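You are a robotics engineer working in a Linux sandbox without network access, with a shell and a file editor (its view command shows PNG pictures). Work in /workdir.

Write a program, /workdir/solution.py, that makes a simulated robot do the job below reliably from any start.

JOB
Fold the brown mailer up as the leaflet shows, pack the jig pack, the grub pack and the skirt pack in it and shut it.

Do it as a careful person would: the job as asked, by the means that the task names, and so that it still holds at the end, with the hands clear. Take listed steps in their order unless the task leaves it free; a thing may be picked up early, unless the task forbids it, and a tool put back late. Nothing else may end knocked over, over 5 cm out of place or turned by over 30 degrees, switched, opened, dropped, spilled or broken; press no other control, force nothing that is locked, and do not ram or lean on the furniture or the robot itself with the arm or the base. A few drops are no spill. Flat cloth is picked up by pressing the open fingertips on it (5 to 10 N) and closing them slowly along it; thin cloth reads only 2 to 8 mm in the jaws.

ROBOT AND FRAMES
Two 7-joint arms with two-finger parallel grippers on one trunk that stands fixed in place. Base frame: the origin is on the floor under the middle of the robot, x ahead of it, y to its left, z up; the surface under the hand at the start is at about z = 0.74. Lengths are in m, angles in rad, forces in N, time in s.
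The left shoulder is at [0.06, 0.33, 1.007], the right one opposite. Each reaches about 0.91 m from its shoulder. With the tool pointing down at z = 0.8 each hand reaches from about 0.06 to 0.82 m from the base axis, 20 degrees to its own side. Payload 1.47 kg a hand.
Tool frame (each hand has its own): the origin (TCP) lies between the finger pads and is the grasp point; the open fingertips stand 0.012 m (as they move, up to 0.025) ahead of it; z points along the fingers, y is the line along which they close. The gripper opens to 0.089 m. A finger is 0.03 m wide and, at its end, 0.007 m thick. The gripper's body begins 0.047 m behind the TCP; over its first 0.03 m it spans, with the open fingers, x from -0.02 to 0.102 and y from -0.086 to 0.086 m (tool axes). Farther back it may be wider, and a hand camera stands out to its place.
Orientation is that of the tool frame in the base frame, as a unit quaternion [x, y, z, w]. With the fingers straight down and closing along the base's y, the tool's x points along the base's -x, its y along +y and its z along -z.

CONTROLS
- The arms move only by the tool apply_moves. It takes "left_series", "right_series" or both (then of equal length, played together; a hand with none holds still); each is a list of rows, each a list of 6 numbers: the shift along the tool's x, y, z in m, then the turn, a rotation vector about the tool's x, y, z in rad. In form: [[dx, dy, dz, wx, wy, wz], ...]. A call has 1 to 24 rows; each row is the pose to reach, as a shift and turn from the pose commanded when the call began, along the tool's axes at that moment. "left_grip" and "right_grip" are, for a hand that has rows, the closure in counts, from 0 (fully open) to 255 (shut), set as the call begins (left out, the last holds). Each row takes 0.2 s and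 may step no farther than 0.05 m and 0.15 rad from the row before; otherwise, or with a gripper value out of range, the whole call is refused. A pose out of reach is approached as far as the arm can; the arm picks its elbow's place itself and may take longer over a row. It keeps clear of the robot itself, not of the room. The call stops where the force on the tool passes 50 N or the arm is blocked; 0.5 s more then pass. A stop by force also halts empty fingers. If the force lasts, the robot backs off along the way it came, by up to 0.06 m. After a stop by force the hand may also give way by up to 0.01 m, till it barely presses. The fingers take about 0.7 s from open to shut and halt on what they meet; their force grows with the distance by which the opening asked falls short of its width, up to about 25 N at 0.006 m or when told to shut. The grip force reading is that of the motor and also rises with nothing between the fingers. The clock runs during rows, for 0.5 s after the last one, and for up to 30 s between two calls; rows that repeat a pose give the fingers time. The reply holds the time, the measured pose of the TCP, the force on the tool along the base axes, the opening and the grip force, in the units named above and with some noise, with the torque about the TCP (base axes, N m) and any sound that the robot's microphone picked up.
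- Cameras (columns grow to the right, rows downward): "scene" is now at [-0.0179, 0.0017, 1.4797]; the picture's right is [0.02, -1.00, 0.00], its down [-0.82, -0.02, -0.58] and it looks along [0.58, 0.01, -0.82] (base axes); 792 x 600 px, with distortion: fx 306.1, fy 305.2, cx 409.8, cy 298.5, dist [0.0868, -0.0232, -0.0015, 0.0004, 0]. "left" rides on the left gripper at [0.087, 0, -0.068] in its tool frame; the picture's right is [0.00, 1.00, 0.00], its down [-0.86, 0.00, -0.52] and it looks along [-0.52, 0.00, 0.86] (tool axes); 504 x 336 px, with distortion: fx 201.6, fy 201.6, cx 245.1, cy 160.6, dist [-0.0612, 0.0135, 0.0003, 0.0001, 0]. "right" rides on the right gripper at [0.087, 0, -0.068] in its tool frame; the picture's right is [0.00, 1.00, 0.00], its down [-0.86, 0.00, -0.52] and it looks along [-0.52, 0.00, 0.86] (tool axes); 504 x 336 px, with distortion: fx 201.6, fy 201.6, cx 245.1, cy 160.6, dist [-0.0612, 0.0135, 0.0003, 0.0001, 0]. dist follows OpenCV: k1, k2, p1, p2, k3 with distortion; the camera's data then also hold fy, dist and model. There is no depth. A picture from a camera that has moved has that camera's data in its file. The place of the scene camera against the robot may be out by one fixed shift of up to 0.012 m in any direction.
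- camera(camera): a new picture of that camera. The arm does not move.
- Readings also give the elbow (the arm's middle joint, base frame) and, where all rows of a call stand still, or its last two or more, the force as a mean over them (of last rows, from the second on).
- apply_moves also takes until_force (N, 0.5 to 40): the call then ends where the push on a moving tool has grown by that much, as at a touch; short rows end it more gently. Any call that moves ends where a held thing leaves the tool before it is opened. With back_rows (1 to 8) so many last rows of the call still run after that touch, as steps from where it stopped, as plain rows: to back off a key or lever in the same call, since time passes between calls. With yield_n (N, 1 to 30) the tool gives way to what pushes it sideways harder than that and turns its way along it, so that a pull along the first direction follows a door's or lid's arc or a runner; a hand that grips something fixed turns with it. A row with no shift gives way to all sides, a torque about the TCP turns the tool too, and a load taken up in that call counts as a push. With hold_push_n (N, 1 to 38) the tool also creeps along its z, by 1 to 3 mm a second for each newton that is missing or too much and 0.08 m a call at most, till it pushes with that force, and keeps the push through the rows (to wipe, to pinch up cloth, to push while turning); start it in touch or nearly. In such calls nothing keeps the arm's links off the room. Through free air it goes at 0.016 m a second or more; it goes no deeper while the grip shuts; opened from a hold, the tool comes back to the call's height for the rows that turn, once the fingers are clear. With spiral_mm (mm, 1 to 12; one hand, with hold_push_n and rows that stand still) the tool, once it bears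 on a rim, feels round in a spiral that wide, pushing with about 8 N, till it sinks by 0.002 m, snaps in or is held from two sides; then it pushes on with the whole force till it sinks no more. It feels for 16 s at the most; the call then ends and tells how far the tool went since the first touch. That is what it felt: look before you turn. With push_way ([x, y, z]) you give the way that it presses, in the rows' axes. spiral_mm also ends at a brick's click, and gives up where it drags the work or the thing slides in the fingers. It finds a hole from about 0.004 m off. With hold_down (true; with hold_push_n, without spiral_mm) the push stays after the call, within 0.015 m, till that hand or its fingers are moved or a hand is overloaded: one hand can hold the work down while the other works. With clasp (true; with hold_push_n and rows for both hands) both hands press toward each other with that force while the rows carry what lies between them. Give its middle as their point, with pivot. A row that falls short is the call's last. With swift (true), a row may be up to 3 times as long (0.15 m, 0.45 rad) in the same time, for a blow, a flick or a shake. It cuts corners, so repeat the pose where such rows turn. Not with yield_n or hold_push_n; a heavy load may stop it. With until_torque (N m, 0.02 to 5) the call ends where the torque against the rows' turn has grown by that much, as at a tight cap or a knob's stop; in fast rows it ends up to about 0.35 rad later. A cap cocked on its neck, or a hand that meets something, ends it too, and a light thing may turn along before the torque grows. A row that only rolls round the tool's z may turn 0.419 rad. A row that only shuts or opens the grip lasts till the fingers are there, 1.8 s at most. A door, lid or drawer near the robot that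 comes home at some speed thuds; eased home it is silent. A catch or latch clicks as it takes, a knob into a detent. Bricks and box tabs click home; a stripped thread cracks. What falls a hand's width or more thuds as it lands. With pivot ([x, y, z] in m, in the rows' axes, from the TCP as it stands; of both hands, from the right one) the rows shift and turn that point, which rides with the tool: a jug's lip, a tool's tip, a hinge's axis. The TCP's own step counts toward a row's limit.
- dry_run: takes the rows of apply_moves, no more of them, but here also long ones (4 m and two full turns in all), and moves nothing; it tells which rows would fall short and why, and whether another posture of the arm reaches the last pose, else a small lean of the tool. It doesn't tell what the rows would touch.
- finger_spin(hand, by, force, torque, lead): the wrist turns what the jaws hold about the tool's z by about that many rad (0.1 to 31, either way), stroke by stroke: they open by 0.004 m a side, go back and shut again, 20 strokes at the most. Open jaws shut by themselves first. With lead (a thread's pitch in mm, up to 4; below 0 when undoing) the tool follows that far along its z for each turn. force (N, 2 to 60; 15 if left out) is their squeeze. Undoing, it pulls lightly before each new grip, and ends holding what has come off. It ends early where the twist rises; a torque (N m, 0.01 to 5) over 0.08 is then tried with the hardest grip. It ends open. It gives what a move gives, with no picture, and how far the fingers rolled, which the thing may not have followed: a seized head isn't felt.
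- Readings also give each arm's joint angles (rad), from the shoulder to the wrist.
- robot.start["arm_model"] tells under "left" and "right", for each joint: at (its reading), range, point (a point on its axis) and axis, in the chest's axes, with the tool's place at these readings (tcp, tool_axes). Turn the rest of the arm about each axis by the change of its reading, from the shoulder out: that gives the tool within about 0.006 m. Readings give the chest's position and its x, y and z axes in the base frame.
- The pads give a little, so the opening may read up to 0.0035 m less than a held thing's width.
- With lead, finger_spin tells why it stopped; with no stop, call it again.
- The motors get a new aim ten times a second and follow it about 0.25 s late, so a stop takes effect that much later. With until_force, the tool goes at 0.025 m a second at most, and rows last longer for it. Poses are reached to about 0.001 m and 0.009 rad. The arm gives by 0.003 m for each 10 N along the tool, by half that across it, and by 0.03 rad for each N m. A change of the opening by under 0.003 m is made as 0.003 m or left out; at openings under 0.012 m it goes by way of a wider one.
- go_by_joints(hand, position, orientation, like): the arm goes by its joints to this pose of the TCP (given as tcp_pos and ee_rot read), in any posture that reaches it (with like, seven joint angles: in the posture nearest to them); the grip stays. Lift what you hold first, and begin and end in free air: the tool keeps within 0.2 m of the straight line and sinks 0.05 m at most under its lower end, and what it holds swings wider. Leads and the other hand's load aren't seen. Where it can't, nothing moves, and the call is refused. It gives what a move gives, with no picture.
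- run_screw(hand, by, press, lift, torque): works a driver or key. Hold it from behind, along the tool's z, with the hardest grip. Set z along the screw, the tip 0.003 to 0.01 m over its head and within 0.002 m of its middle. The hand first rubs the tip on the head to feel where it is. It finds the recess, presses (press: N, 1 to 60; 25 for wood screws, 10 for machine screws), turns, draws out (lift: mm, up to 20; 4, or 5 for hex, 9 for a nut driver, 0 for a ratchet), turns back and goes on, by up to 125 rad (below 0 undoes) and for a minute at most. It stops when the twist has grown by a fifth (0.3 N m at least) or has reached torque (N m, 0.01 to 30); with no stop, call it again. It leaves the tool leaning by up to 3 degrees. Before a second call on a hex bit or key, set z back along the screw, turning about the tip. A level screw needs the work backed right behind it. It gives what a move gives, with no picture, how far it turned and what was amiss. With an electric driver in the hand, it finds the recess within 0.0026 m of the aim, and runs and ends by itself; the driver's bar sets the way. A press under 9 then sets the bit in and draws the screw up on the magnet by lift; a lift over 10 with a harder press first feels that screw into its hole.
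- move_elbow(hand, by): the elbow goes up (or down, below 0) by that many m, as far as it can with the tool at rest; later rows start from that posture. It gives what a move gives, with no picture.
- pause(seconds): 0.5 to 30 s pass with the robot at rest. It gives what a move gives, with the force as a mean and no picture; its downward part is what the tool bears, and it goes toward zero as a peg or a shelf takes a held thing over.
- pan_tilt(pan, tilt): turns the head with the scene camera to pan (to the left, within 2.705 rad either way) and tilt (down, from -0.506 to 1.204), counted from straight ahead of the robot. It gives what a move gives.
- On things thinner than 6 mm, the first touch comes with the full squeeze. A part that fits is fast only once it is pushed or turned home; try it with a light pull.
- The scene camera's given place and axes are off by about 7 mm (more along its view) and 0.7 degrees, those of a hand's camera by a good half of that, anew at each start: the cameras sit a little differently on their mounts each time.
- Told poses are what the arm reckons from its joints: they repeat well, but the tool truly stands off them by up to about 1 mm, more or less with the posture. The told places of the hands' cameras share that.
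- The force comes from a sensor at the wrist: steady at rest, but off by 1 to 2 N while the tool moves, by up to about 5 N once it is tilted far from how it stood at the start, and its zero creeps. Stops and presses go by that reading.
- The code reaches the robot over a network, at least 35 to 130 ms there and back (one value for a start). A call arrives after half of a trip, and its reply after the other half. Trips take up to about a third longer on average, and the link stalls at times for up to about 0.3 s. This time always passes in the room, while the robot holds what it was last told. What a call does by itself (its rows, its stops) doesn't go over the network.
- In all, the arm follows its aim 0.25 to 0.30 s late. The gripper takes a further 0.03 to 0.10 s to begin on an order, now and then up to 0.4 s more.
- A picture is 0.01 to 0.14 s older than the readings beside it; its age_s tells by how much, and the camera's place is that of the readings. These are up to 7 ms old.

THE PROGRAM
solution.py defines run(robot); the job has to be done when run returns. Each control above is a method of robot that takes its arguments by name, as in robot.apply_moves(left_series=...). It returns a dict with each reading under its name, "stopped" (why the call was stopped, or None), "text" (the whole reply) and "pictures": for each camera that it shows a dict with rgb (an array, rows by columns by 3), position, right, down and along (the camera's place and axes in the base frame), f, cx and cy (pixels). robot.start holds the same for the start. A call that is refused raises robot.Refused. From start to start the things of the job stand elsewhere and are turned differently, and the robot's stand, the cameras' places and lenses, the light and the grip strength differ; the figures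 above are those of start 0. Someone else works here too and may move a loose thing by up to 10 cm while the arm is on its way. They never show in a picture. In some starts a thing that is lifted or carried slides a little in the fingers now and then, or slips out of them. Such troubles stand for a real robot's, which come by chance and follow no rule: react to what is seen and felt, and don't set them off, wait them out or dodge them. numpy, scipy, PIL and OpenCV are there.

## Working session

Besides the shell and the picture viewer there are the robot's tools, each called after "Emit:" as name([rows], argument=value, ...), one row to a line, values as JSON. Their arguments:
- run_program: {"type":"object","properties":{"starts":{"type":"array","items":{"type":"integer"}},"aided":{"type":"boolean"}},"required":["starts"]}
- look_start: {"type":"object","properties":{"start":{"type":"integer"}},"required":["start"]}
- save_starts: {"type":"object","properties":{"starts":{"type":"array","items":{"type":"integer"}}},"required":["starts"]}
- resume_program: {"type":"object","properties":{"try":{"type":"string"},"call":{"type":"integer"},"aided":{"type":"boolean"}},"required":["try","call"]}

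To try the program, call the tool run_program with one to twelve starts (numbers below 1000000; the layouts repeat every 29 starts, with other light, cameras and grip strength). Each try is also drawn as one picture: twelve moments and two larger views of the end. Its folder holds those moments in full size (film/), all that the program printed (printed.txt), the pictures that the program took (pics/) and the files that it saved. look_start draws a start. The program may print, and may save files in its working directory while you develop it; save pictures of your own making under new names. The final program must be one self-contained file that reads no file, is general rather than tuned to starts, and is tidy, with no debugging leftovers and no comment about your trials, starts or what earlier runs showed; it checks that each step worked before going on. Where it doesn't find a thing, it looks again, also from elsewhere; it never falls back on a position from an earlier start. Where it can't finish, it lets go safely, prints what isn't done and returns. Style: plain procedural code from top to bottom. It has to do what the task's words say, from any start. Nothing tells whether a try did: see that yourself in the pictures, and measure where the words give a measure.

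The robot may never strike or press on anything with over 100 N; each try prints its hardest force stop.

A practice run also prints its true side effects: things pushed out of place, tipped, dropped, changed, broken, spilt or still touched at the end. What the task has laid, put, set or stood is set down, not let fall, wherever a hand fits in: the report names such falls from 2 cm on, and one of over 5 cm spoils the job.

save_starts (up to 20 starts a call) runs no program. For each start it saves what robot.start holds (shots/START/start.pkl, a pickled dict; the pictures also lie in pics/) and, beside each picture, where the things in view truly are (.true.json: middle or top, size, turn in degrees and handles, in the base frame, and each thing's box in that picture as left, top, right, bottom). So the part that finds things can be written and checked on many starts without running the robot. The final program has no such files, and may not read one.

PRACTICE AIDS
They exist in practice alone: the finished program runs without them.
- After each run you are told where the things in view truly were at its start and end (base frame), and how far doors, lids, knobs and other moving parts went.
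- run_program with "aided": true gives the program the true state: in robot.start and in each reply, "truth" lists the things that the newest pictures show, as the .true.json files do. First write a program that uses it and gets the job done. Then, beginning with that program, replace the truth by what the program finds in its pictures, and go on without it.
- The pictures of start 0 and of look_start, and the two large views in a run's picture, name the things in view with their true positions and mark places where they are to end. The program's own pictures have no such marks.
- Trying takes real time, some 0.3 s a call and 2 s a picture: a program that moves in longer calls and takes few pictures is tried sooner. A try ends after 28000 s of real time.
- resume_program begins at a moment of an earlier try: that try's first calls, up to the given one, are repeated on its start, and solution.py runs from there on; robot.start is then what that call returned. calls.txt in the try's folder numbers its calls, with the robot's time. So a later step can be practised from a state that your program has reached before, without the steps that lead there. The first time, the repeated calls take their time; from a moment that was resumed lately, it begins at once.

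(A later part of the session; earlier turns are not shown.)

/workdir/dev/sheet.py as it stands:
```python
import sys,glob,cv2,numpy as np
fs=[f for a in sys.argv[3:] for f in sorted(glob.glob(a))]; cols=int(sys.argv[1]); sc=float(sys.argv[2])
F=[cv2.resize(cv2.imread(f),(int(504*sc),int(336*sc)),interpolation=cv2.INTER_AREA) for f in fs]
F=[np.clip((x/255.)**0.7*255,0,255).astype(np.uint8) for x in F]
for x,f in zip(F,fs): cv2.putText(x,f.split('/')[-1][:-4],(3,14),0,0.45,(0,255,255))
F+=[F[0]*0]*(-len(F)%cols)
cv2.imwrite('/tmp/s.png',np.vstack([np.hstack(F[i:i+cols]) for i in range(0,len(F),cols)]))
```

Emit:
run_program(starts=[0,2,3,6,11,14,15,18], aided=true)

```text
start 0: the program ran to its end; ended at 16 s after 8 calls; force stops 0; side effects: none; picture: runs/047_start0/film.png
truly, at the start (base frame, m): brown mailer middle [0.48, 0.195, 0.741], turned -107.0 degrees; jig pack middle [0.478, -0.304, 0.76], turned -36.0 degrees; brown mailer inside top [0.484, 0.194, 0.743], turned -107.0 degrees; grub pack middle [0.521, -0.237, 0.76], turned -33.0 degrees; skirt pack middle [0.565, -0.17, 0.76], turned -30.0 degrees; order board middle [0.521, -0.237, 0.746], turned -33.0 degrees; brown mailer right inner wall middle [0.414, -0.019, 0.741], turned to 0.0 degrees (shut 90.0, open 0.0); brown mailer right wall top middle [0.426, 0.018, 0.741], turned to 0.0 degrees (shut 90.0, open 0.0); brown mailer front wall middle [0.382, 0.225, 0.741], turned to 0.0 degrees (shut 90.0, open 0.0); brown mailer right outer wall middle [0.438, 0.056, 0.741], turned to 0.0 degrees (shut 90.0, open 0.0); brown mailer right back ear middle [0.538, 0.036, 0.741], turned to 0.0 degrees (shut 90.0, open 0.0); brown mailer right front ear middle [0.343,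 0.096, 0.741], turned to -0.0 degrees (shut 90.0, open 0.0); brown mailer left front ear middle [0.422, 0.354, 0.741], turned to -0.0 degrees (shut 90.0, open 0.0); brown mailer back wall middle [0.579, 0.165, 0.741], turned to -0.0 degrees (shut 90.0, open 0.0); brown mailer left outer wall middle [0.522, 0.334, 0.741], turned to 0.0 degrees (shut 90.0, open 0.0); brown mailer right lid wing middle [0.64, 0.016, 0.741], turned to 0.0 degrees (shut 90.0, open 0.0)
truly, at the end (base frame, m): brown mailer middle [0.48, 0.195, 0.741], turned -107.0 degrees; jig pack middle [0.478, -0.304, 0.76], turned -36.0 degrees; brown mailer inside top [0.484, 0.194, 0.743], turned -107.0 degrees; grub pack middle [0.521, -0.237, 0.76], turned -33.0 degrees; skirt pack middle [0.565, -0.17, 0.76], turned -30.0 degrees; brown mailer right back ear middle [0.538, 0.036, 0.741], turned to 0.0 degrees (shut 90.0, open 0.0); brown mailer left wall top middle [0.534, 0.372, 0.741], turned to 0.0 degrees (shut 90.0, open 0.0); brown mailer left outer wall middle [0.522, 0.334, 0.741], turned to 0.0 degrees (shut 90.0, open 0.0); brown mailer left inner wall middle [0.546, 0.409, 0.741], turned to 0.0 degrees (shut 90.0, open 0.0); brown mailer left back ear middle [0.617, 0.294, 0.741], turned to 0.0 degrees (shut 90.0, open 0.0); brown mailer right lid wing middle [0.64, 0.016, 0.741], turned to 0.0 degrees (shut 90.0, open 0.0); brown mailer right outer wall middle [0.438, 0.056, 0.741], turned to 0.0 degrees (shut 90.0, open 0.0); brown mailer right wall top middle [0.426, 0.018, 0.741], turned to 0.0 degrees (shut 90.0, open 0.0); brown mailer left front ear middle [0.422, 0.354, 0.741], turned to -0.0 degrees (shut 90.0, open 0.0); brown mailer back wall middle [0.579, 0.165, 0.741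], turned to -0.0 degrees (shut 90.0, open 0.0); brown mailer right inner wall middle [0.414, -0.019, 0.741], turned to 0.0 degrees (shut 90.0, open 0.0)
truly, parts that move: brown mailer right inner wall turns from 90 (shut) to 0 (open) degrees: 0 at the start, 0 to 0 on the way, 0 at the end; brown mailer right wall top turns from 90 (shut) to 0 (open) degrees: 0 at the start, 0 to 0 on the way, 0 at the end; brown mailer front wall turns from 90 (shut) to 0 (open) degrees: 0 at the start, 0 to 0 on the way, 0 at the end; brown mailer right outer wall turns from 90 (shut) to 0 (open) degrees: 0 at the start, 0 to 0 on the way, 0 at the end; brown mailer right back ear turns from 90 (shut) to 0 (open) degrees: 0 at the start, 0 to 0 on the way, 0 at the end; brown mailer right front ear turns from 90 (shut) to 0 (open) degrees: -0 at the start, -0 to -0 on the way, -0 at the end; brown mailer left front ear turns from 90 (shut) to 0 (open) degrees: -0 at the start, -0 to -0 on the way, -0 at the end; brown mailer back wall turns from 90 (shut) to 0 (open) degrees: -0 at the start, -0 to -0 on the way, -0 at the end

start 2: the program ran to its end; ended at 22 s after 13 calls; force stops 0; side effects: none; picture: runs/047_start2/film.png
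truly, at the start (base frame, m): brown mailer middle [0.571, 0.018, 0.741], turned -54.0 degrees; jig pack middle [0.603, -0.318, 0.76], turned 94.0 degrees; brown mailer inside top [0.574, 0.02, 0.743], turned -54.0 degrees; grub pack middle [0.523, -0.327, 0.76], turned 97.0 degrees; skirt pack middle [0.444, -0.337, 0.76], turned 100.0 degrees; brown mailer left outer wall middle [0.486, 0.135, 0.741], turned to 0.0 degrees (shut 90.0, open 0.0); brown mailer left wall top middle [0.462, 0.168, 0.741], turned to 0.0 degrees (shut 90.0, open 0.0); brown mailer left front ear middle [0.409, 0.067, 0.741], turned to -0.0 degrees (shut 90.0, open 0.0); brown mailer left back ear middle [0.574, 0.187, 0.741], turned to 0.0 degrees (shut 90.0, open 0.0); brown mailer left inner wall middle [0.439, 0.199, 0.741], turned to 0.0 degrees (shut 90.0, open 0.0); brown mailer front wall middle [0.488, -0.042, 0.741], turned to 0.0 degrees (shut 90.0, open 0.0); brown mailer back wall middle [0.654, 0.079, 0.741], turned to -0.0 degrees (shut 90.0, open 0.0); brown mailer left lid wing middle [0.664, 0.239, 0.741], turned to 0.0 degrees (shut 90.0, open 0.0); brown mailer lid middle [0.736, 0.138, 0.741], turned to 0.0 degrees (shut 90.0, open 0.0); brown mailer right outer wall middle [0.656, -0.099, 0.741], turned to 0.0 degrees (shut 90.0, open 0.0); brown mailer right front ear middle [0.568, -0.151, 0.741], turned to -0.0 degrees (shut 90.0, open 0.0)
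truly, at the end (base frame, m): brown mailer middle [0.571, 0.018, 0.741], turned -54.0 degrees; jig pack middle [0.603, -0.318, 0.76], turned 94.0 degrees; brown mailer inside top [0.574, 0.02, 0.743], turned -54.0 degrees; grub pack middle [0.523, -0.327, 0.76], turned 97.0 degrees; skirt pack middle [0.444, -0.337, 0.76], turned 100.0 degrees; brown mailer front wall middle [0.488, -0.042, 0.741], turned to 0.0 degrees (shut 90.0, open 0.0); brown mailer left inner wall middle [0.439, 0.199, 0.741], turned to 0.0 degrees (shut 90.0, open 0.0); brown mailer left wall top middle [0.462, 0.168, 0.741], turned to 0.0 degrees (shut 90.0, open 0.0); brown mailer right front ear middle [0.568, -0.151, 0.741], turned to -0.0 degrees (shut 90.0, open 0.0); brown mailer left back ear middle [0.574, 0.187, 0.741], turned to 0.0 degrees (shut 90.0, open 0.0); brown mailer left outer wall middle [0.486, 0.135, 0.741], turned to 0.0 degrees (shut 90.0, open 0.0); brown mailer right outer wall middle [0.656, -0.099, 0.741], turned to 0.0 degrees (shut 90.0, open 0.0); brown mailer left lid wing middle [0.664, 0.239, 0.741], turned to 0.0 degrees (shut 90.0, open 0.0); brown mailer left front ear middle [0.409, 0.067, 0.741], turned to -0.0 degrees (shut 90.0, open 0.0); brown mailer right wall top middle [0.68, -0.132, 0.741], turned to 0.0 degrees (shut 90.0, open 0.0); brown mailer right inner wall middle [0.703, -0.163, 0.741], turned to 0.0 degrees (shut 90.0, open 0.0)
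truly, parts that move: brown mailer left outer wall turns from 90 (shut) to 0 (open) degrees: 0 at the start, 0 to 0 on the way, 0 at the end; brown mailer left wall top turns from 90 (shut) to 0 (open) degrees: 0 at the start, 0 to 0 on the way, 0 at the end; brown mailer left front ear turns from 90 (shut) to 0 (open) degrees: -0 at the start, -0 to -0 on the way, -0 at the end; brown mailer left back ear turns from 90 (shut) to 0 (open) degrees: 0 at the start, 0 to 0 on the way, 0 at the end; brown mailer left inner wall turns from 90 (shut) to 0 (open) degrees: 0 at the start, 0 to 0 on the way, 0 at the end; brown mailer front wall turns from 90 (shut) to 0 (open) degrees: 0 at the start, 0 to 0 on the way, 0 at the end; brown mailer back wall turns from 90 (shut) to 0 (open) degrees: -0 at the start, -0 to -0 on the way, -0 at the end; brown mailer left lid wing turns from 90 (shut) to 0 (open) degrees: 0 at the start, 0 to 0 on the way, 0 at the end

start 3: the program ran to its end; ended at 16 s after 8 calls; force stops 0; side effects: none; picture: runs/047_start3/film.png
truly, at the start (base frame, m): brown mailer middle [0.526, 0.17, 0.741], turned -90.0 degrees; jig pack middle [0.634, -0.325, 0.76], turned 13.0 degrees; brown mailer inside top [0.53, 0.17, 0.743], turned -90.0 degrees; grub pack middle [0.611, -0.248, 0.76], turned 17.0 degrees; skirt pack middle [0.589, -0.171, 0.76], turned 20.0 degrees; brown mailer front wall middle [0.423, 0.17, 0.741], turned to 0.0 degrees (shut 90.0, open 0.0); brown mailer left front ear middle [0.424, 0.305, 0.741], turned to -0.0 degrees (shut 90.0, open 0.0); brown mailer right front ear middle [0.424, 0.035, 0.741], turned to -0.0 degrees (shut 90.0, open 0.0); brown mailer left outer wall middle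 [0.526, 0.315, 0.741], turned to 0.0 degrees (shut 90.0, open 0.0); brown mailer right outer wall middle [0.526, 0.025, 0.741], turned to 0.0 degrees (shut 90.0, open 0.0); brown mailer back wall middle [0.629, 0.17, 0.741], turned to -0.0 degrees (shut 90.0, open 0.0); brown mailer left wall top middle [0.526, 0.355, 0.741], turned to 0.0 degrees (shut 90.0, open 0.0); brown mailer right wall top middle [0.526, -0.015, 0.741], turned to 0.0 degrees (shut 90.0, open 0.0); order board middle [0.611, -0.248, 0.746], turned 17.0 degrees; brown mailer right inner wall middle [0.526, -0.054, 0.741], turned to 0.0 degrees (shut 90.0, open 0.0); brown mailer left back ear middle [0.628, 0.305, 0.741], turned to 0.0 degrees (shut 90.0, open 0.0)
truly, at the end (base frame, m): brown mailer middle [0.526, 0.17, 0.741], turned -90.0 degrees; jig pack middle [0.634, -0.325, 0.76], turned 13.0 degrees; brown mailer inside top [0.53, 0.17, 0.743], turned -90.0 degrees; grub pack middle [0.611, -0.248, 0.76], turned 17.0 degrees; skirt pack middle [0.589, -0.171, 0.76], turned 20.0 degrees; brown mailer right wall top middle [0.526, -0.015, 0.741], turned to 0.0 degrees (shut 90.0, open 0.0); brown mailer right outer wall middle [0.526, 0.025, 0.741], turned to 0.0 degrees (shut 90.0, open 0.0); brown mailer left back ear middle [0.628, 0.305, 0.741], turned to 0.0 degrees (shut 90.0, open 0.0); brown mailer right back ear middle [0.628, 0.035, 0.741], turned to 0.0 degrees (shut 90.0, open 0.0); brown mailer left outer wall middle [0.526, 0.315, 0.741], turned to 0.0 degrees (shut 90.0, open 0.0); brown mailer left wall top middle [0.526, 0.355, 0.741], turned to 0.0 degrees (shut 90.0, open 0.0); brown mailer right inner wall middle [0.526, -0.054, 0.741], turned to 0.0 degrees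 (shut 90.0, open 0.0); brown mailer left inner wall middle [0.526, 0.394, 0.741], turned to 0.0 degrees (shut 90.0, open 0.0); brown mailer right front ear middle [0.424, 0.035, 0.741], turned to -0.0 degrees (shut 90.0, open 0.0); brown mailer left lid wing middle [0.731, 0.295, 0.741], turned to 0.0 degrees (shut 90.0, open 0.0); brown mailer right lid wing middle [0.731, 0.045, 0.741], turned to 0.0 degrees (shut 90.0, open 0.0)
truly, parts that move: brown mailer front wall turns from 90 (shut) to 0 (open) degrees: 0 at the start, 0 to 0 on the way, 0 at the end; brown mailer left front ear turns from 90 (shut) to 0 (open) degrees: -0 at the start, -0 to -0 on the way, -0 at the end; brown mailer right front ear turns from 90 (shut) to 0 (open) degrees: -0 at the start, -0 to -0 on the way, -0 at the end; brown mailer left outer wall turns from 90 (shut) to 0 (open) degrees: 0 at the start, 0 to 0 on the way, 0 at the end; brown mailer right outer wall turns from 90 (shut) to 0 (open) degrees: 0 at the start, 0 to 0 on the way, 0 at the end; brown mailer back wall turns from 90 (shut) to 0 (open) degrees: -0 at the start, -0 to -0 on the way, -0 at the end; brown mailer left wall top turns from 90 (shut) to 0 (open) degrees: 0 at the start, 0 to 0 on the way, 0 at the end; brown mailer right wall top turns from 90 (shut) to 0 (open) degrees: 0 at the start, 0 to 0 on the way, 0 at the end

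start 6: the program ran to its end; ended at 22 s after 13 calls; force stops 0; side effects: none; picture: runs/047_start6/film.png
truly, at the start (base frame, m): brown mailer middle [0.476, 0.12, 0.741], turned -90.0 degrees; jig pack middle [0.438, -0.393, 0.76], turned 8.0 degrees; brown mailer inside top [0.48, 0.12, 0.743], turned -90.0 degrees; grub pack middle [0.423, -0.315, 0.76], turned 11.0 degrees; skirt pack middle [0.407, -0.236, 0.76], turned 14.0 degrees; brown mailer right outer wall middle [0.476, -0.025, 0.741], turned to 0.0 degrees (shut 90.0, open 0.0); brown mailer front wall middle [0.373, 0.12, 0.741], turned to 0.0 degrees (shut 90.0, open 0.0); brown mailer right front ear middle [0.374, -0.015, 0.741], turned to -0.0 degrees (shut 90.0, open 0.0); brown mailer right wall top middle [0.476, -0.065, 0.741], turned to 0.0 degrees (shut 90.0, open 0.0); brown mailer back wall middle [0.579, 0.12, 0.741], turned to -0.0 degrees (shut 90.0, open 0.0); brown mailer right back ear middle [0.578, -0.015, 0.741], turned to 0.0 degrees (shut 90.0, open 0.0); brown mailer right inner wall middle [0.476, -0.104, 0.741], turned to 0.0 degrees (shut 90.0, open 0.0); brown mailer left outer wall middle [0.476, 0.265, 0.741], turned to 0.0 degrees (shut 90.0, open 0.0); brown mailer left front ear middle [0.374, 0.255, 0.741], turned to -0.0 degrees (shut 90.0, open 0.0); brown mailer left back ear middle [0.578, 0.255, 0.741], turned to 0.0 degrees (shut 90.0, open 0.0); brown mailer lid middle [0.68, 0.12, 0.741], turned to 0.0 degrees (shut 90.0, open 0.0)
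truly, at the end (base frame, m): brown mailer middle [0.476, 0.12, 0.741], turned -90.0 degrees; jig pack middle [0.438, -0.393, 0.76], turned 8.0 degrees; brown mailer inside top [0.48, 0.12, 0.743], turned -90.0 degrees; grub pack middle [0.423, -0.315, 0.76], turned 11.0 degrees; skirt pack middle [0.407, -0.236, 0.76], turned 14.0 degrees; brown mailer left wall top middle [0.476, 0.305, 0.741], turned to 0.0 degrees (shut 90.0, open 0.0); brown mailer right wall top middle [0.476, -0.065, 0.741], turned to 0.0 degrees (shut 90.0, open 0.0); brown mailer left outer wall middle [0.476, 0.265, 0.741], turned to 0.0 degrees (shut 90.0, open 0.0); brown mailer right outer wall middle [0.476, -0.025, 0.741], turned to 0.0 degrees (shut 90.0, open 0.0); brown mailer left inner wall middle [0.476, 0.344, 0.741], turned to 0.0 degrees (shut 90.0, open 0.0); brown mailer right inner wall middle [0.476, -0.104, 0.741], turned to 0.0 degrees (shut 90.0, open 0.0); brown mailer left front ear middle [0.374, 0.255, 0.741], turned to -0.0 degrees (shut 90.0, open 0.0); brown mailer right front ear middle [0.374, -0.015, 0.741], turned to -0.0 degrees (shut 90.0, open 0.0); brown mailer left back ear middle [0.578, 0.255, 0.741], turned to 0.0 degrees (shut 90.0, open 0.0); brown mailer right back ear middle [0.578, -0.015, 0.741], turned to 0.0 degrees (shut 90.0, open 0.0); brown mailer front wall middle [0.373, 0.12, 0.741], turned to 0.0 degrees (shut 90.0, open 0.0)
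truly, parts that move: brown mailer right outer wall turns from 90 (shut) to 0 (open) degrees: 0 at the start, 0 to 0 on the way, 0 at the end; brown mailer front wall turns from 90 (shut) to 0 (open) degrees: 0 at the start, 0 to 0 on the way, 0 at the end; brown mailer right front ear turns from 90 (shut) to 0 (open) degrees: -0 at the start, -0 to -0 on the way, -0 at the end; brown mailer right wall top turns from 90 (shut) to 0 (open) degrees: 0 at the start, 0 to 0 on the way, 0 at the end; brown mailer back wall turns from 90 (shut) to 0 (open) degrees: -0 at the start, -0 to -0 on the way, -0 at the end; brown mailer right back ear turns from 90 (shut) to 0 (open) degrees: 0 at the start, 0 to 0 on the way, 0 at the end; brown mailer right inner wall turns from 90 (shut) to 0 (open) degrees: 0 at the start, 0 to 0 on the way, 0 at the end; brown mailer left outer wall turns from 90 (shut) to 0 (open) degrees: 0 at the start, 0 to 0 on the way, 0 at the end

start 11: the program ran to its end; ended at 22 s after 13 calls; force stops 0; side effects: none; picture: runs/047_start11/film.png
truly, at the start (base frame, m): brown mailer middle [0.459, 0.086, 0.741], turned -60.0 degrees; jig pack middle [0.32, -0.223, 0.76], turned -107.0 degrees; brown mailer inside top [0.462, 0.088, 0.743], turned -60.0 degrees; grub pack middle [0.398, -0.241, 0.76], turned -103.0 degrees; skirt pack middle [0.475, -0.26, 0.76], turned -100.0 degrees; order board middle [0.398, -0.241, 0.746], turned -103.0 degrees; brown mailer right front ear middle [0.44, -0.082, 0.741], turned to -0.0 degrees (shut 90.0, open 0.0); brown mailer right inner wall middle [0.572, -0.107, 0.741], turned to 0.0 degrees (shut 90.0, open 0.0); brown mailer right wall top middle [0.553, -0.073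, 0.741], turned to 0.0 degrees (shut 90.0, open 0.0); brown mailer right outer wall middle [0.532, -0.039, 0.741], turned to 0.0 degrees (shut 90.0, open 0.0); brown mailer front wall middle [0.37, 0.034, 0.741], turned to 0.0 degrees (shut 90.0, open 0.0); brown mailer left front ear middle [0.303, 0.151, 0.741], turned to -0.0 degrees (shut 90.0, open 0.0); brown mailer left outer wall middle [0.386, 0.211, 0.741], turned to 0.0 degrees (shut 90.0, open 0.0); brown mailer back wall middle [0.548, 0.138, 0.741], turned to -0.0 degrees (shut 90.0, open 0.0); brown mailer left wall top middle [0.365, 0.246, 0.741], turned to 0.0 degrees (shut 90.0, open 0.0); brown mailer right back ear middle [0.615, 0.021, 0.741], turned to 0.0 degrees (shut 90.0, open 0.0)
truly, at the end (base frame, m): brown mailer middle [0.459, 0.086, 0.741], turned -60.0 degrees; jig pack middle [0.32, -0.223, 0.76], turned -107.0 degrees; brown mailer inside top [0.462, 0.088, 0.743], turned -60.0 degrees; grub pack middle [0.398, -0.241, 0.76], turned -103.0 degrees; skirt pack middle [0.475, -0.26, 0.76], turned -100.0 degrees; brown mailer right front ear middle [0.44, -0.082, 0.741], turned to -0.0 degrees (shut 90.0, open 0.0); brown mailer left back ear middle [0.478, 0.254, 0.741], turned to 0.0 degrees (shut 90.0, open 0.0); brown mailer left outer wall middle [0.386, 0.211, 0.741], turned to 0.0 degrees (shut 90.0, open 0.0); brown mailer left wall top middle [0.365, 0.246, 0.741], turned to 0.0 degrees (shut 90.0, open 0.0); brown mailer left inner wall middle [0.345, 0.279, 0.741], turned to 0.0 degrees (shut 90.0, open 0.0); brown mailer right outer wall middle [0.532, -0.039, 0.741], turned to 0.0 degrees (shut 90.0, open 0.0); brown mailer right wall top middle [0.553, -0.073, 0.741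], turned to 0.0 degrees (shut 90.0, open 0.0); brown mailer front wall middle [0.37, 0.034, 0.741], turned to 0.0 degrees (shut 90.0, open 0.0); brown mailer right inner wall middle [0.572, -0.107, 0.741], turned to 0.0 degrees (shut 90.0, open 0.0); brown mailer left lid wing middle [0.573, 0.297, 0.741], turned to 0.0 degrees (shut 90.0, open 0.0); order board middle [0.398, -0.241, 0.746], turned -103.0 degrees
truly, parts that move: brown mailer right front ear turns from 90 (shut) to 0 (open) degrees: -0 at the start, -0 to -0 on the way, -0 at the end; brown mailer right inner wall turns from 90 (shut) to 0 (open) degrees: 0 at the start, 0 to 0 on the way, 0 at the end; brown mailer right wall top turns from 90 (shut) to 0 (open) degrees: 0 at the start, 0 to 0 on the way, 0 at the end; brown mailer right outer wall turns from 90 (shut) to 0 (open) degrees: 0 at the start, 0 to 0 on the way, 0 at the end; brown mailer front wall turns from 90 (shut) to 0 (open) degrees: 0 at the start, 0 to 0 on the way, 0 at the end; brown mailer left front ear turns from 90 (shut) to 0 (open) degrees: -0 at the start, -0 to -0 on the way, -0 at the end; brown mailer left outer wall turns from 90 (shut) to 0 (open) degrees: 0 at the start, 0 to 0 on the way, 0 at the end; brown mailer back wall turns from 90 (shut) to 0 (open) degrees: -0 at the start, -0 to -0 on the way, -0 at the end

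start 14: the program ran to its end; ended at 16 s after 8 calls; force stops 0; side effects: none; picture: runs/047_start14/film.png
truly, at the start (base frame, m): brown mailer middle [0.602, 0.224, 0.741], turned -144.0 degrees; jig pack middle [0.506, -0.274, 0.76], turned -84.0 degrees; brown mailer inside top [0.604, 0.221, 0.743], turned -144.0 degrees; grub pack middle [0.585, -0.261, 0.76], turned -81.0 degrees; skirt pack middle [0.664, -0.248, 0.76], turned -77.0 degrees; brown mailer right wall top middle [0.451, 0.117, 0.741], turned to 0.0 degrees (shut 90.0, open 0.0); brown mailer right inner wall middle [0.42, 0.094, 0.741], turned to 0.0 degrees (shut 90.0, open 0.0); brown mailer right outer wall middle [0.484, 0.14, 0.741], turned to 0.0 degrees (shut 90.0, open 0.0); order board middle [0.585, -0.261, 0.746], turned -81.0 degrees; brown mailer right front ear middle [0.433, 0.228, 0.741], turned to -0.0 degrees (shut 90.0, open 0.0); brown mailer right back ear middle [0.551, 0.063, 0.741], turned to 0.0 degrees (shut 90.0, open 0.0); brown mailer front wall middle [0.542, 0.308, 0.741], turned to 0.0 degrees (shut 90.0, open 0.0); brown mailer back wall middle [0.662, 0.14, 0.741], turned to -0.0 degrees (shut 90.0, open 0.0); brown mailer right lid wing middle [0.62, -0.015, 0.741], turned to 0.0 degrees (shut 90.0, open 0.0); brown mailer lid middle [0.721, 0.058, 0.741], turned to 0.0 degrees (shut 90.0, open 0.0); brown mailer left outer wall middle [0.72, 0.308, 0.741], turned to 0.0 degrees (shut 90.0, open 0.0)
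truly, at the end (base frame, m): brown mailer middle [0.602, 0.224, 0.741], turned -144.0 degrees; jig pack middle [0.506, -0.274, 0.76], turned -84.0 degrees; brown mailer inside top [0.604, 0.221, 0.743], turned -144.0 degrees; grub pack middle [0.585, -0.261, 0.76], turned -81.0 degrees; skirt pack middle [0.664, -0.248, 0.76], turned -77.0 degrees; brown mailer right back ear middle [0.551, 0.063, 0.741], turned to 0.0 degrees (shut 90.0, open 0.0); brown mailer right lid wing middle [0.62, -0.015, 0.741], turned to 0.0 degrees (shut 90.0, open 0.0); brown mailer left front ear middle [0.653, 0.385, 0.741], turned to -0.0 degrees (shut 90.0, open 0.0); brown mailer front wall middle [0.542, 0.308, 0.741], turned to 0.0 degrees (shut 90.0, open 0.0); brown mailer right outer wall middle [0.484, 0.14, 0.741], turned to 0.0 degrees (shut 90.0, open 0.0); brown mailer right wall top middle [0.451, 0.117, 0.741], turned to 0.0 degrees (shut 90.0, open 0.0); brown mailer back wall middle [0.662, 0.14, 0.741], turned to -0.0 degrees (shut 90.0, open 0.0); brown mailer lid middle [0.721, 0.058, 0.741], turned to 0.0 degrees (shut 90.0, open 0.0); brown mailer right inner wall middle [0.42, 0.094, 0.741], turned to 0.0 degrees (shut 90.0, open 0.0); brown mailer left outer wall middle [0.72, 0.308, 0.741], turned to 0.0 degrees (shut 90.0, open 0.0); brown mailer left wall top middle [0.753, 0.331, 0.741], turned to 0.0 degrees (shut 90.0, open 0.0)
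truly, parts that move: brown mailer right wall top turns from 90 (shut) to 0 (open) degrees: 0 at the start, 0 to 0 on the way, 0 at the end; brown mailer right inner wall turns from 90 (shut) to 0 (open) degrees: 0 at the start, 0 to 0 on the way, 0 at the end; brown mailer right outer wall turns from 90 (shut) to 0 (open) degrees: 0 at the start, 0 to 0 on the way, 0 at the end; brown mailer right front ear turns from 90 (shut) to 0 (open) degrees: -0 at the start, -0 to -0 on the way, -0 at the end; brown mailer right back ear turns from 90 (shut) to 0 (open) degrees: 0 at the start, 0 to 0 on the way, 0 at the end; brown mailer front wall turns from 90 (shut) to 0 (open) degrees: 0 at the start, 0 to 0 on the way, 0 at the end; brown mailer back wall turns from 90 (shut) to 0 (open) degrees: -0 at the start, -0 to -0 on the way, -0 at the end; brown mailer right lid wing turns from 90 (shut) to 0 (open) degrees: 0 at the start, 0 to 0 on the way, 0 at the end

start 15: the program ran to its end; ended at 16 s after 8 calls; force stops 0; side effects: none; picture: runs/047_start15/film.png
truly, at the start (base frame, m): brown mailer middle [0.461, 0.234, 0.741], turned -61.0 degrees; jig pack middle [0.556, -0.248, 0.76], turned 79.0 degrees; brown mailer inside top [0.464, 0.236, 0.743], turned -61.0 degrees; grub pack middle [0.477, -0.237, 0.76], turned 82.0 degrees; skirt pack middle [0.398, -0.226, 0.76], turned 85.0 degrees; brown mailer back wall middle [0.551, 0.284, 0.741], turned to -0.0 degrees (shut 90.0, open 0.0); brown mailer front wall middle [0.371, 0.184, 0.741], turned to 0.0 degrees (shut 90.0, open 0.0); brown mailer left outer wall middle [0.39, 0.361, 0.741], turned to 0.0 degrees (shut 90.0, open 0.0); order board middle [0.477, -0.237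, 0.746], turned 82.0 degrees; brown mailer right outer wall middle [0.532, 0.107, 0.741], turned to 0.0 degrees (shut 90.0, open 0.0); brown mailer left back ear middle [0.484, 0.401, 0.741], turned to 0.0 degrees (shut 90.0, open 0.0); brown mailer right back ear middle [0.616, 0.165, 0.741], turned to 0.0 degrees (shut 90.0, open 0.0); brown mailer left front ear middle [0.306, 0.303, 0.741], turned to -0.0 degrees (shut 90.0, open 0.0); brown mailer left wall top middle [0.371, 0.396, 0.741], turned to 0.0 degrees (shut 90.0, open 0.0); brown mailer right front ear middle [0.438, 0.067, 0.741], turned to -0.0 degrees (shut 90.0, open 0.0); brown mailer lid middle [0.64, 0.333, 0.741], turned to 0.0 degrees (shut 90.0, open 0.0)
truly, at the end (base frame, m): brown mailer middle [0.461, 0.234, 0.741], turned -61.0 degrees; jig pack middle [0.556, -0.248, 0.76], turned 79.0 degrees; brown mailer inside top [0.464, 0.236, 0.743], turned -61.0 degrees; grub pack middle [0.477, -0.237, 0.76], turned 82.0 degrees; skirt pack middle [0.398, -0.226, 0.76], turned 85.0 degrees; brown mailer right wall top middle [0.551, 0.072, 0.741], turned to 0.0 degrees (shut 90.0, open 0.0); brown mailer right inner wall middle [0.57, 0.038, 0.741], turned to 0.0 degrees (shut 90.0, open 0.0); brown mailer right outer wall middle [0.532, 0.107, 0.741], turned to 0.0 degrees (shut 90.0, open 0.0); brown mailer left back ear middle [0.484, 0.401, 0.741], turned to 0.0 degrees (shut 90.0, open 0.0); brown mailer left lid wing middle [0.58, 0.443, 0.741], turned to 0.0 degrees (shut 90.0, open 0.0); brown mailer right front ear middle [0.438, 0.067, 0.741], turned to -0.0 degrees (shut 90.0, open 0.0); brown mailer back wall middle [0.551, 0.284, 0.741], turned to -0.0 degrees (shut 90.0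, open 0.0); brown mailer lid middle [0.64, 0.333, 0.741], turned to 0.0 degrees (shut 90.0, open 0.0); brown mailer right back ear middle [0.616, 0.165, 0.741], turned to 0.0 degrees (shut 90.0, open 0.0); brown mailer left outer wall middle [0.39, 0.361, 0.741], turned to 0.0 degrees (shut 90.0, open 0.0); brown mailer left wall top middle [0.371, 0.396, 0.741], turned to 0.0 degrees (shut 90.0, open 0.0)
truly, parts that move: brown mailer back wall turns from 90 (shut) to 0 (open) degrees: -0 at the start, -0 to -0 on the way, -0 at the end; brown mailer front wall turns from 90 (shut) to 0 (open) degrees: 0 at the start, 0 to 0 on the way, 0 at the end; brown mailer left outer wall turns from 90 (shut) to 0 (open) degrees: 0 at the start, 0 to 0 on the way, 0 at the end; brown mailer right outer wall turns from 90 (shut) to 0 (open) degrees: 0 at the start, 0 to 0 on the way, 0 at the end; brown mailer left back ear turns from 90 (shut) to 0 (open) degrees: 0 at the start, 0 to 0 on the way, 0 at the end; brown mailer right back ear turns from 90 (shut) to 0 (open) degrees: 0 at the start, 0 to 0 on the way, 0 at the end; brown mailer left front ear turns from 90 (shut) to 0 (open) degrees: -0 at the start, -0 to -0 on the way, -0 at the end; brown mailer left wall top turns from 90 (shut) to 0 (open) degrees: 0 at the start, 0 to 0 on the way, 0 at the end

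start 18: the program ran to its end; ended at 16 s after 8 calls; force stops 0; side effects: none; picture: runs/047_start18/film.png
truly, at the start (base frame, m): brown mailer middle [0.481, 0.194, 0.741], turned -116.0 degrees; jig pack middle [0.479, -0.32, 0.76], turned 18.0 degrees; brown mailer inside top [0.485, 0.192, 0.743], turned -116.0 degrees; grub pack middle [0.45, -0.246, 0.76], turned 21.0 degrees; skirt pack middle [0.42, -0.172, 0.76], turned 25.0 degrees; order board middle [0.45, -0.246, 0.746], turned 21.0 degrees; brown mailer front wall middle [0.389, 0.239, 0.741], turned to 0.0 degrees (shut 90.0, open 0.0); brown mailer left outer wall middle [0.545, 0.324, 0.741], turned to 0.0 degrees (shut 90.0, open 0.0); brown mailer back wall middle [0.574, 0.148, 0.741], turned to -0.0 degrees (shut 90.0, open 0.0); brown mailer left front ear middle [0.449, 0.36, 0.741], turned to -0.0 degrees (shut 90.0, open 0.0); brown mailer left wall top middle [0.563, 0.36, 0.741], turned to 0.0 degrees (shut 90.0, open 0.0); brown mailer left back ear middle [0.632, 0.27, 0.741], turned to 0.0 degrees (shut 90.0, open 0.0); brown mailer right outer wall middle [0.417, 0.064, 0.741], turned to 0.0 degrees (shut 90.0, open 0.0); brown mailer right front ear middle [0.33, 0.118, 0.741], turned to -0.0 degrees (shut 90.0, open 0.0); brown mailer left inner wall middle [0.58, 0.395, 0.741], turned to 0.0 degrees (shut 90.0, open 0.0); brown mailer right back ear middle [0.513, 0.028, 0.741], turned to 0.0 degrees (shut 90.0, open 0.0)
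truly, at the end (base frame, m): brown mailer middle [0.481, 0.194, 0.741], turned -116.0 degrees; jig pack middle [0.479, -0.32, 0.76], turned 18.0 degrees; brown mailer inside top [0.485, 0.192, 0.743], turned -116.0 degrees; grub pack middle [0.45, -0.246, 0.76], turned 21.0 degrees; skirt pack middle [0.42, -0.172, 0.76], turned 25.0 degrees; brown mailer left wall top middle [0.563, 0.36, 0.741], turned to 0.0 degrees (shut 90.0, open 0.0); brown mailer left outer wall middle [0.545, 0.324, 0.741], turned to 0.0 degrees (shut 90.0, open 0.0); brown mailer right back ear middle [0.513, 0.028, 0.741], turned to 0.0 degrees (shut 90.0, open 0.0); brown mailer left inner wall middle [0.58, 0.395, 0.741], turned to 0.0 degrees (shut 90.0, open 0.0); brown mailer right lid wing middle [0.61, -0.008, 0.741], turned to 0.0 degrees (shut 90.0, open 0.0); brown mailer left front ear middle [0.449, 0.36, 0.741], turned to -0.0 degrees (shut 90.0, open 0.0); brown mailer left back ear middle [0.632, 0.27, 0.741], turned to 0.0 degrees (shut 90.0, open 0.0); brown mailer back wall middle [0.574, 0.148, 0.741], turned to -0.0 degrees (shut 90.0, open 0.0); brown mailer lid middle [0.664, 0.104, 0.741], turned to 0.0 degrees (shut 90.0, open 0.0); brown mailer right outer wall middle [0.417, 0.064, 0.741], turned to 0.0 degrees (shut 90.0, open 0.0); brown mailer right wall top middle [0.399, 0.028, 0.741], turned to 0.0 degrees (shut 90.0, open 0.0)
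truly, parts that move: brown mailer front wall turns from 90 (shut) to 0 (open) degrees: 0 at the start, 0 to 0 on the way, 0 at the end; brown mailer left outer wall turns from 90 (shut) to 0 (open) degrees: 0 at the start, 0 to 0 on the way, 0 at the end; brown mailer back wall turns from 90 (shut) to 0 (open) degrees: -0 at the start, -0 to -0 on the way, -0 at the end; brown mailer left front ear turns from 90 (shut) to 0 (open) degrees: -0 at the start, -0 to -0 on the way, -0 at the end; brown mailer left wall top turns from 90 (shut) to 0 (open) degrees: 0 at the start, 0 to 0 on the way, 0 at the end; brown mailer left back ear turns from 90 (shut) to 0 (open) degrees: 0 at the start, 0 to 0 on the way, 0 at the end; brown mailer right outer wall turns from 90 (shut) to 0 (open) degrees: 0 at the start, 0 to 0 on the way, 0 at the end; brown mailer right front ear turns from 90 (shut) to 0 (open) degrees: -0 at the start, -0 to -0 on the way, -0 at the end
```

```bash
cd /workdir; cat runs/047_start15/log.txt; head -1 runs/047*/log.txt; ls runs/047_start15/pics; python dev/sheet.py 4 0.68 'runs/047_start14/pics/*.png' 'runs/047_start3/pics/*.png'
```

```text
[0.14, 0.998]
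   NOTE #8 right hand out of reach, approached as far as the arm can : row 10 (row 10: the arm is stretched; short by 0.003 m and 0.035 rad)
 15.7 #8 SETBACK right hand out of reach, approached as far as the arm can: row 10 (row 10: the arm is stretched; short by 0.003 m and 0.035 rad) [-0.2 -0.1  0.3] [ 0.1 -0.6  0.3] brow(0.461, 0.234, 0.741, 29.0, 0) jig (0.556, -0.248, 0.76, 169.0, 0) grub(0.477, -0.237, 0.76, 172.0, 0) skir(0.398, -0.226, 0.76, 175.0, 0) elbowL[0.15 0.34 1.29] elbowR[ 0.26 -0.18  1.16]
real 24 s
==> runs/047_start0/log.txt <==
[0.019, 0.953]

==> runs/047_start11/log.txt <==
[0.009, 1.04]

==> runs/047_start14/log.txt <==
[0.079, 0.916]

==> runs/047_start15/log.txt <==
[0.14, 0.998]

==> runs/047_start18/log.txt <==
[0.106, 0.892]

==> runs/047_start2/log.txt <==
[-0.171, 0.909]

==> runs/047_start3/log.txt <==
[-0.063, 0.916]

==> runs/047_start6/log.txt <==
[-0.222, 0.997]
000_left.json
000_left.png
000_right.json
000_right.png
000_scene.json
000_scene.png
005_scene.json
005_scene.png
006_left.json
006_left.png
007_right.json
007_right.png
```

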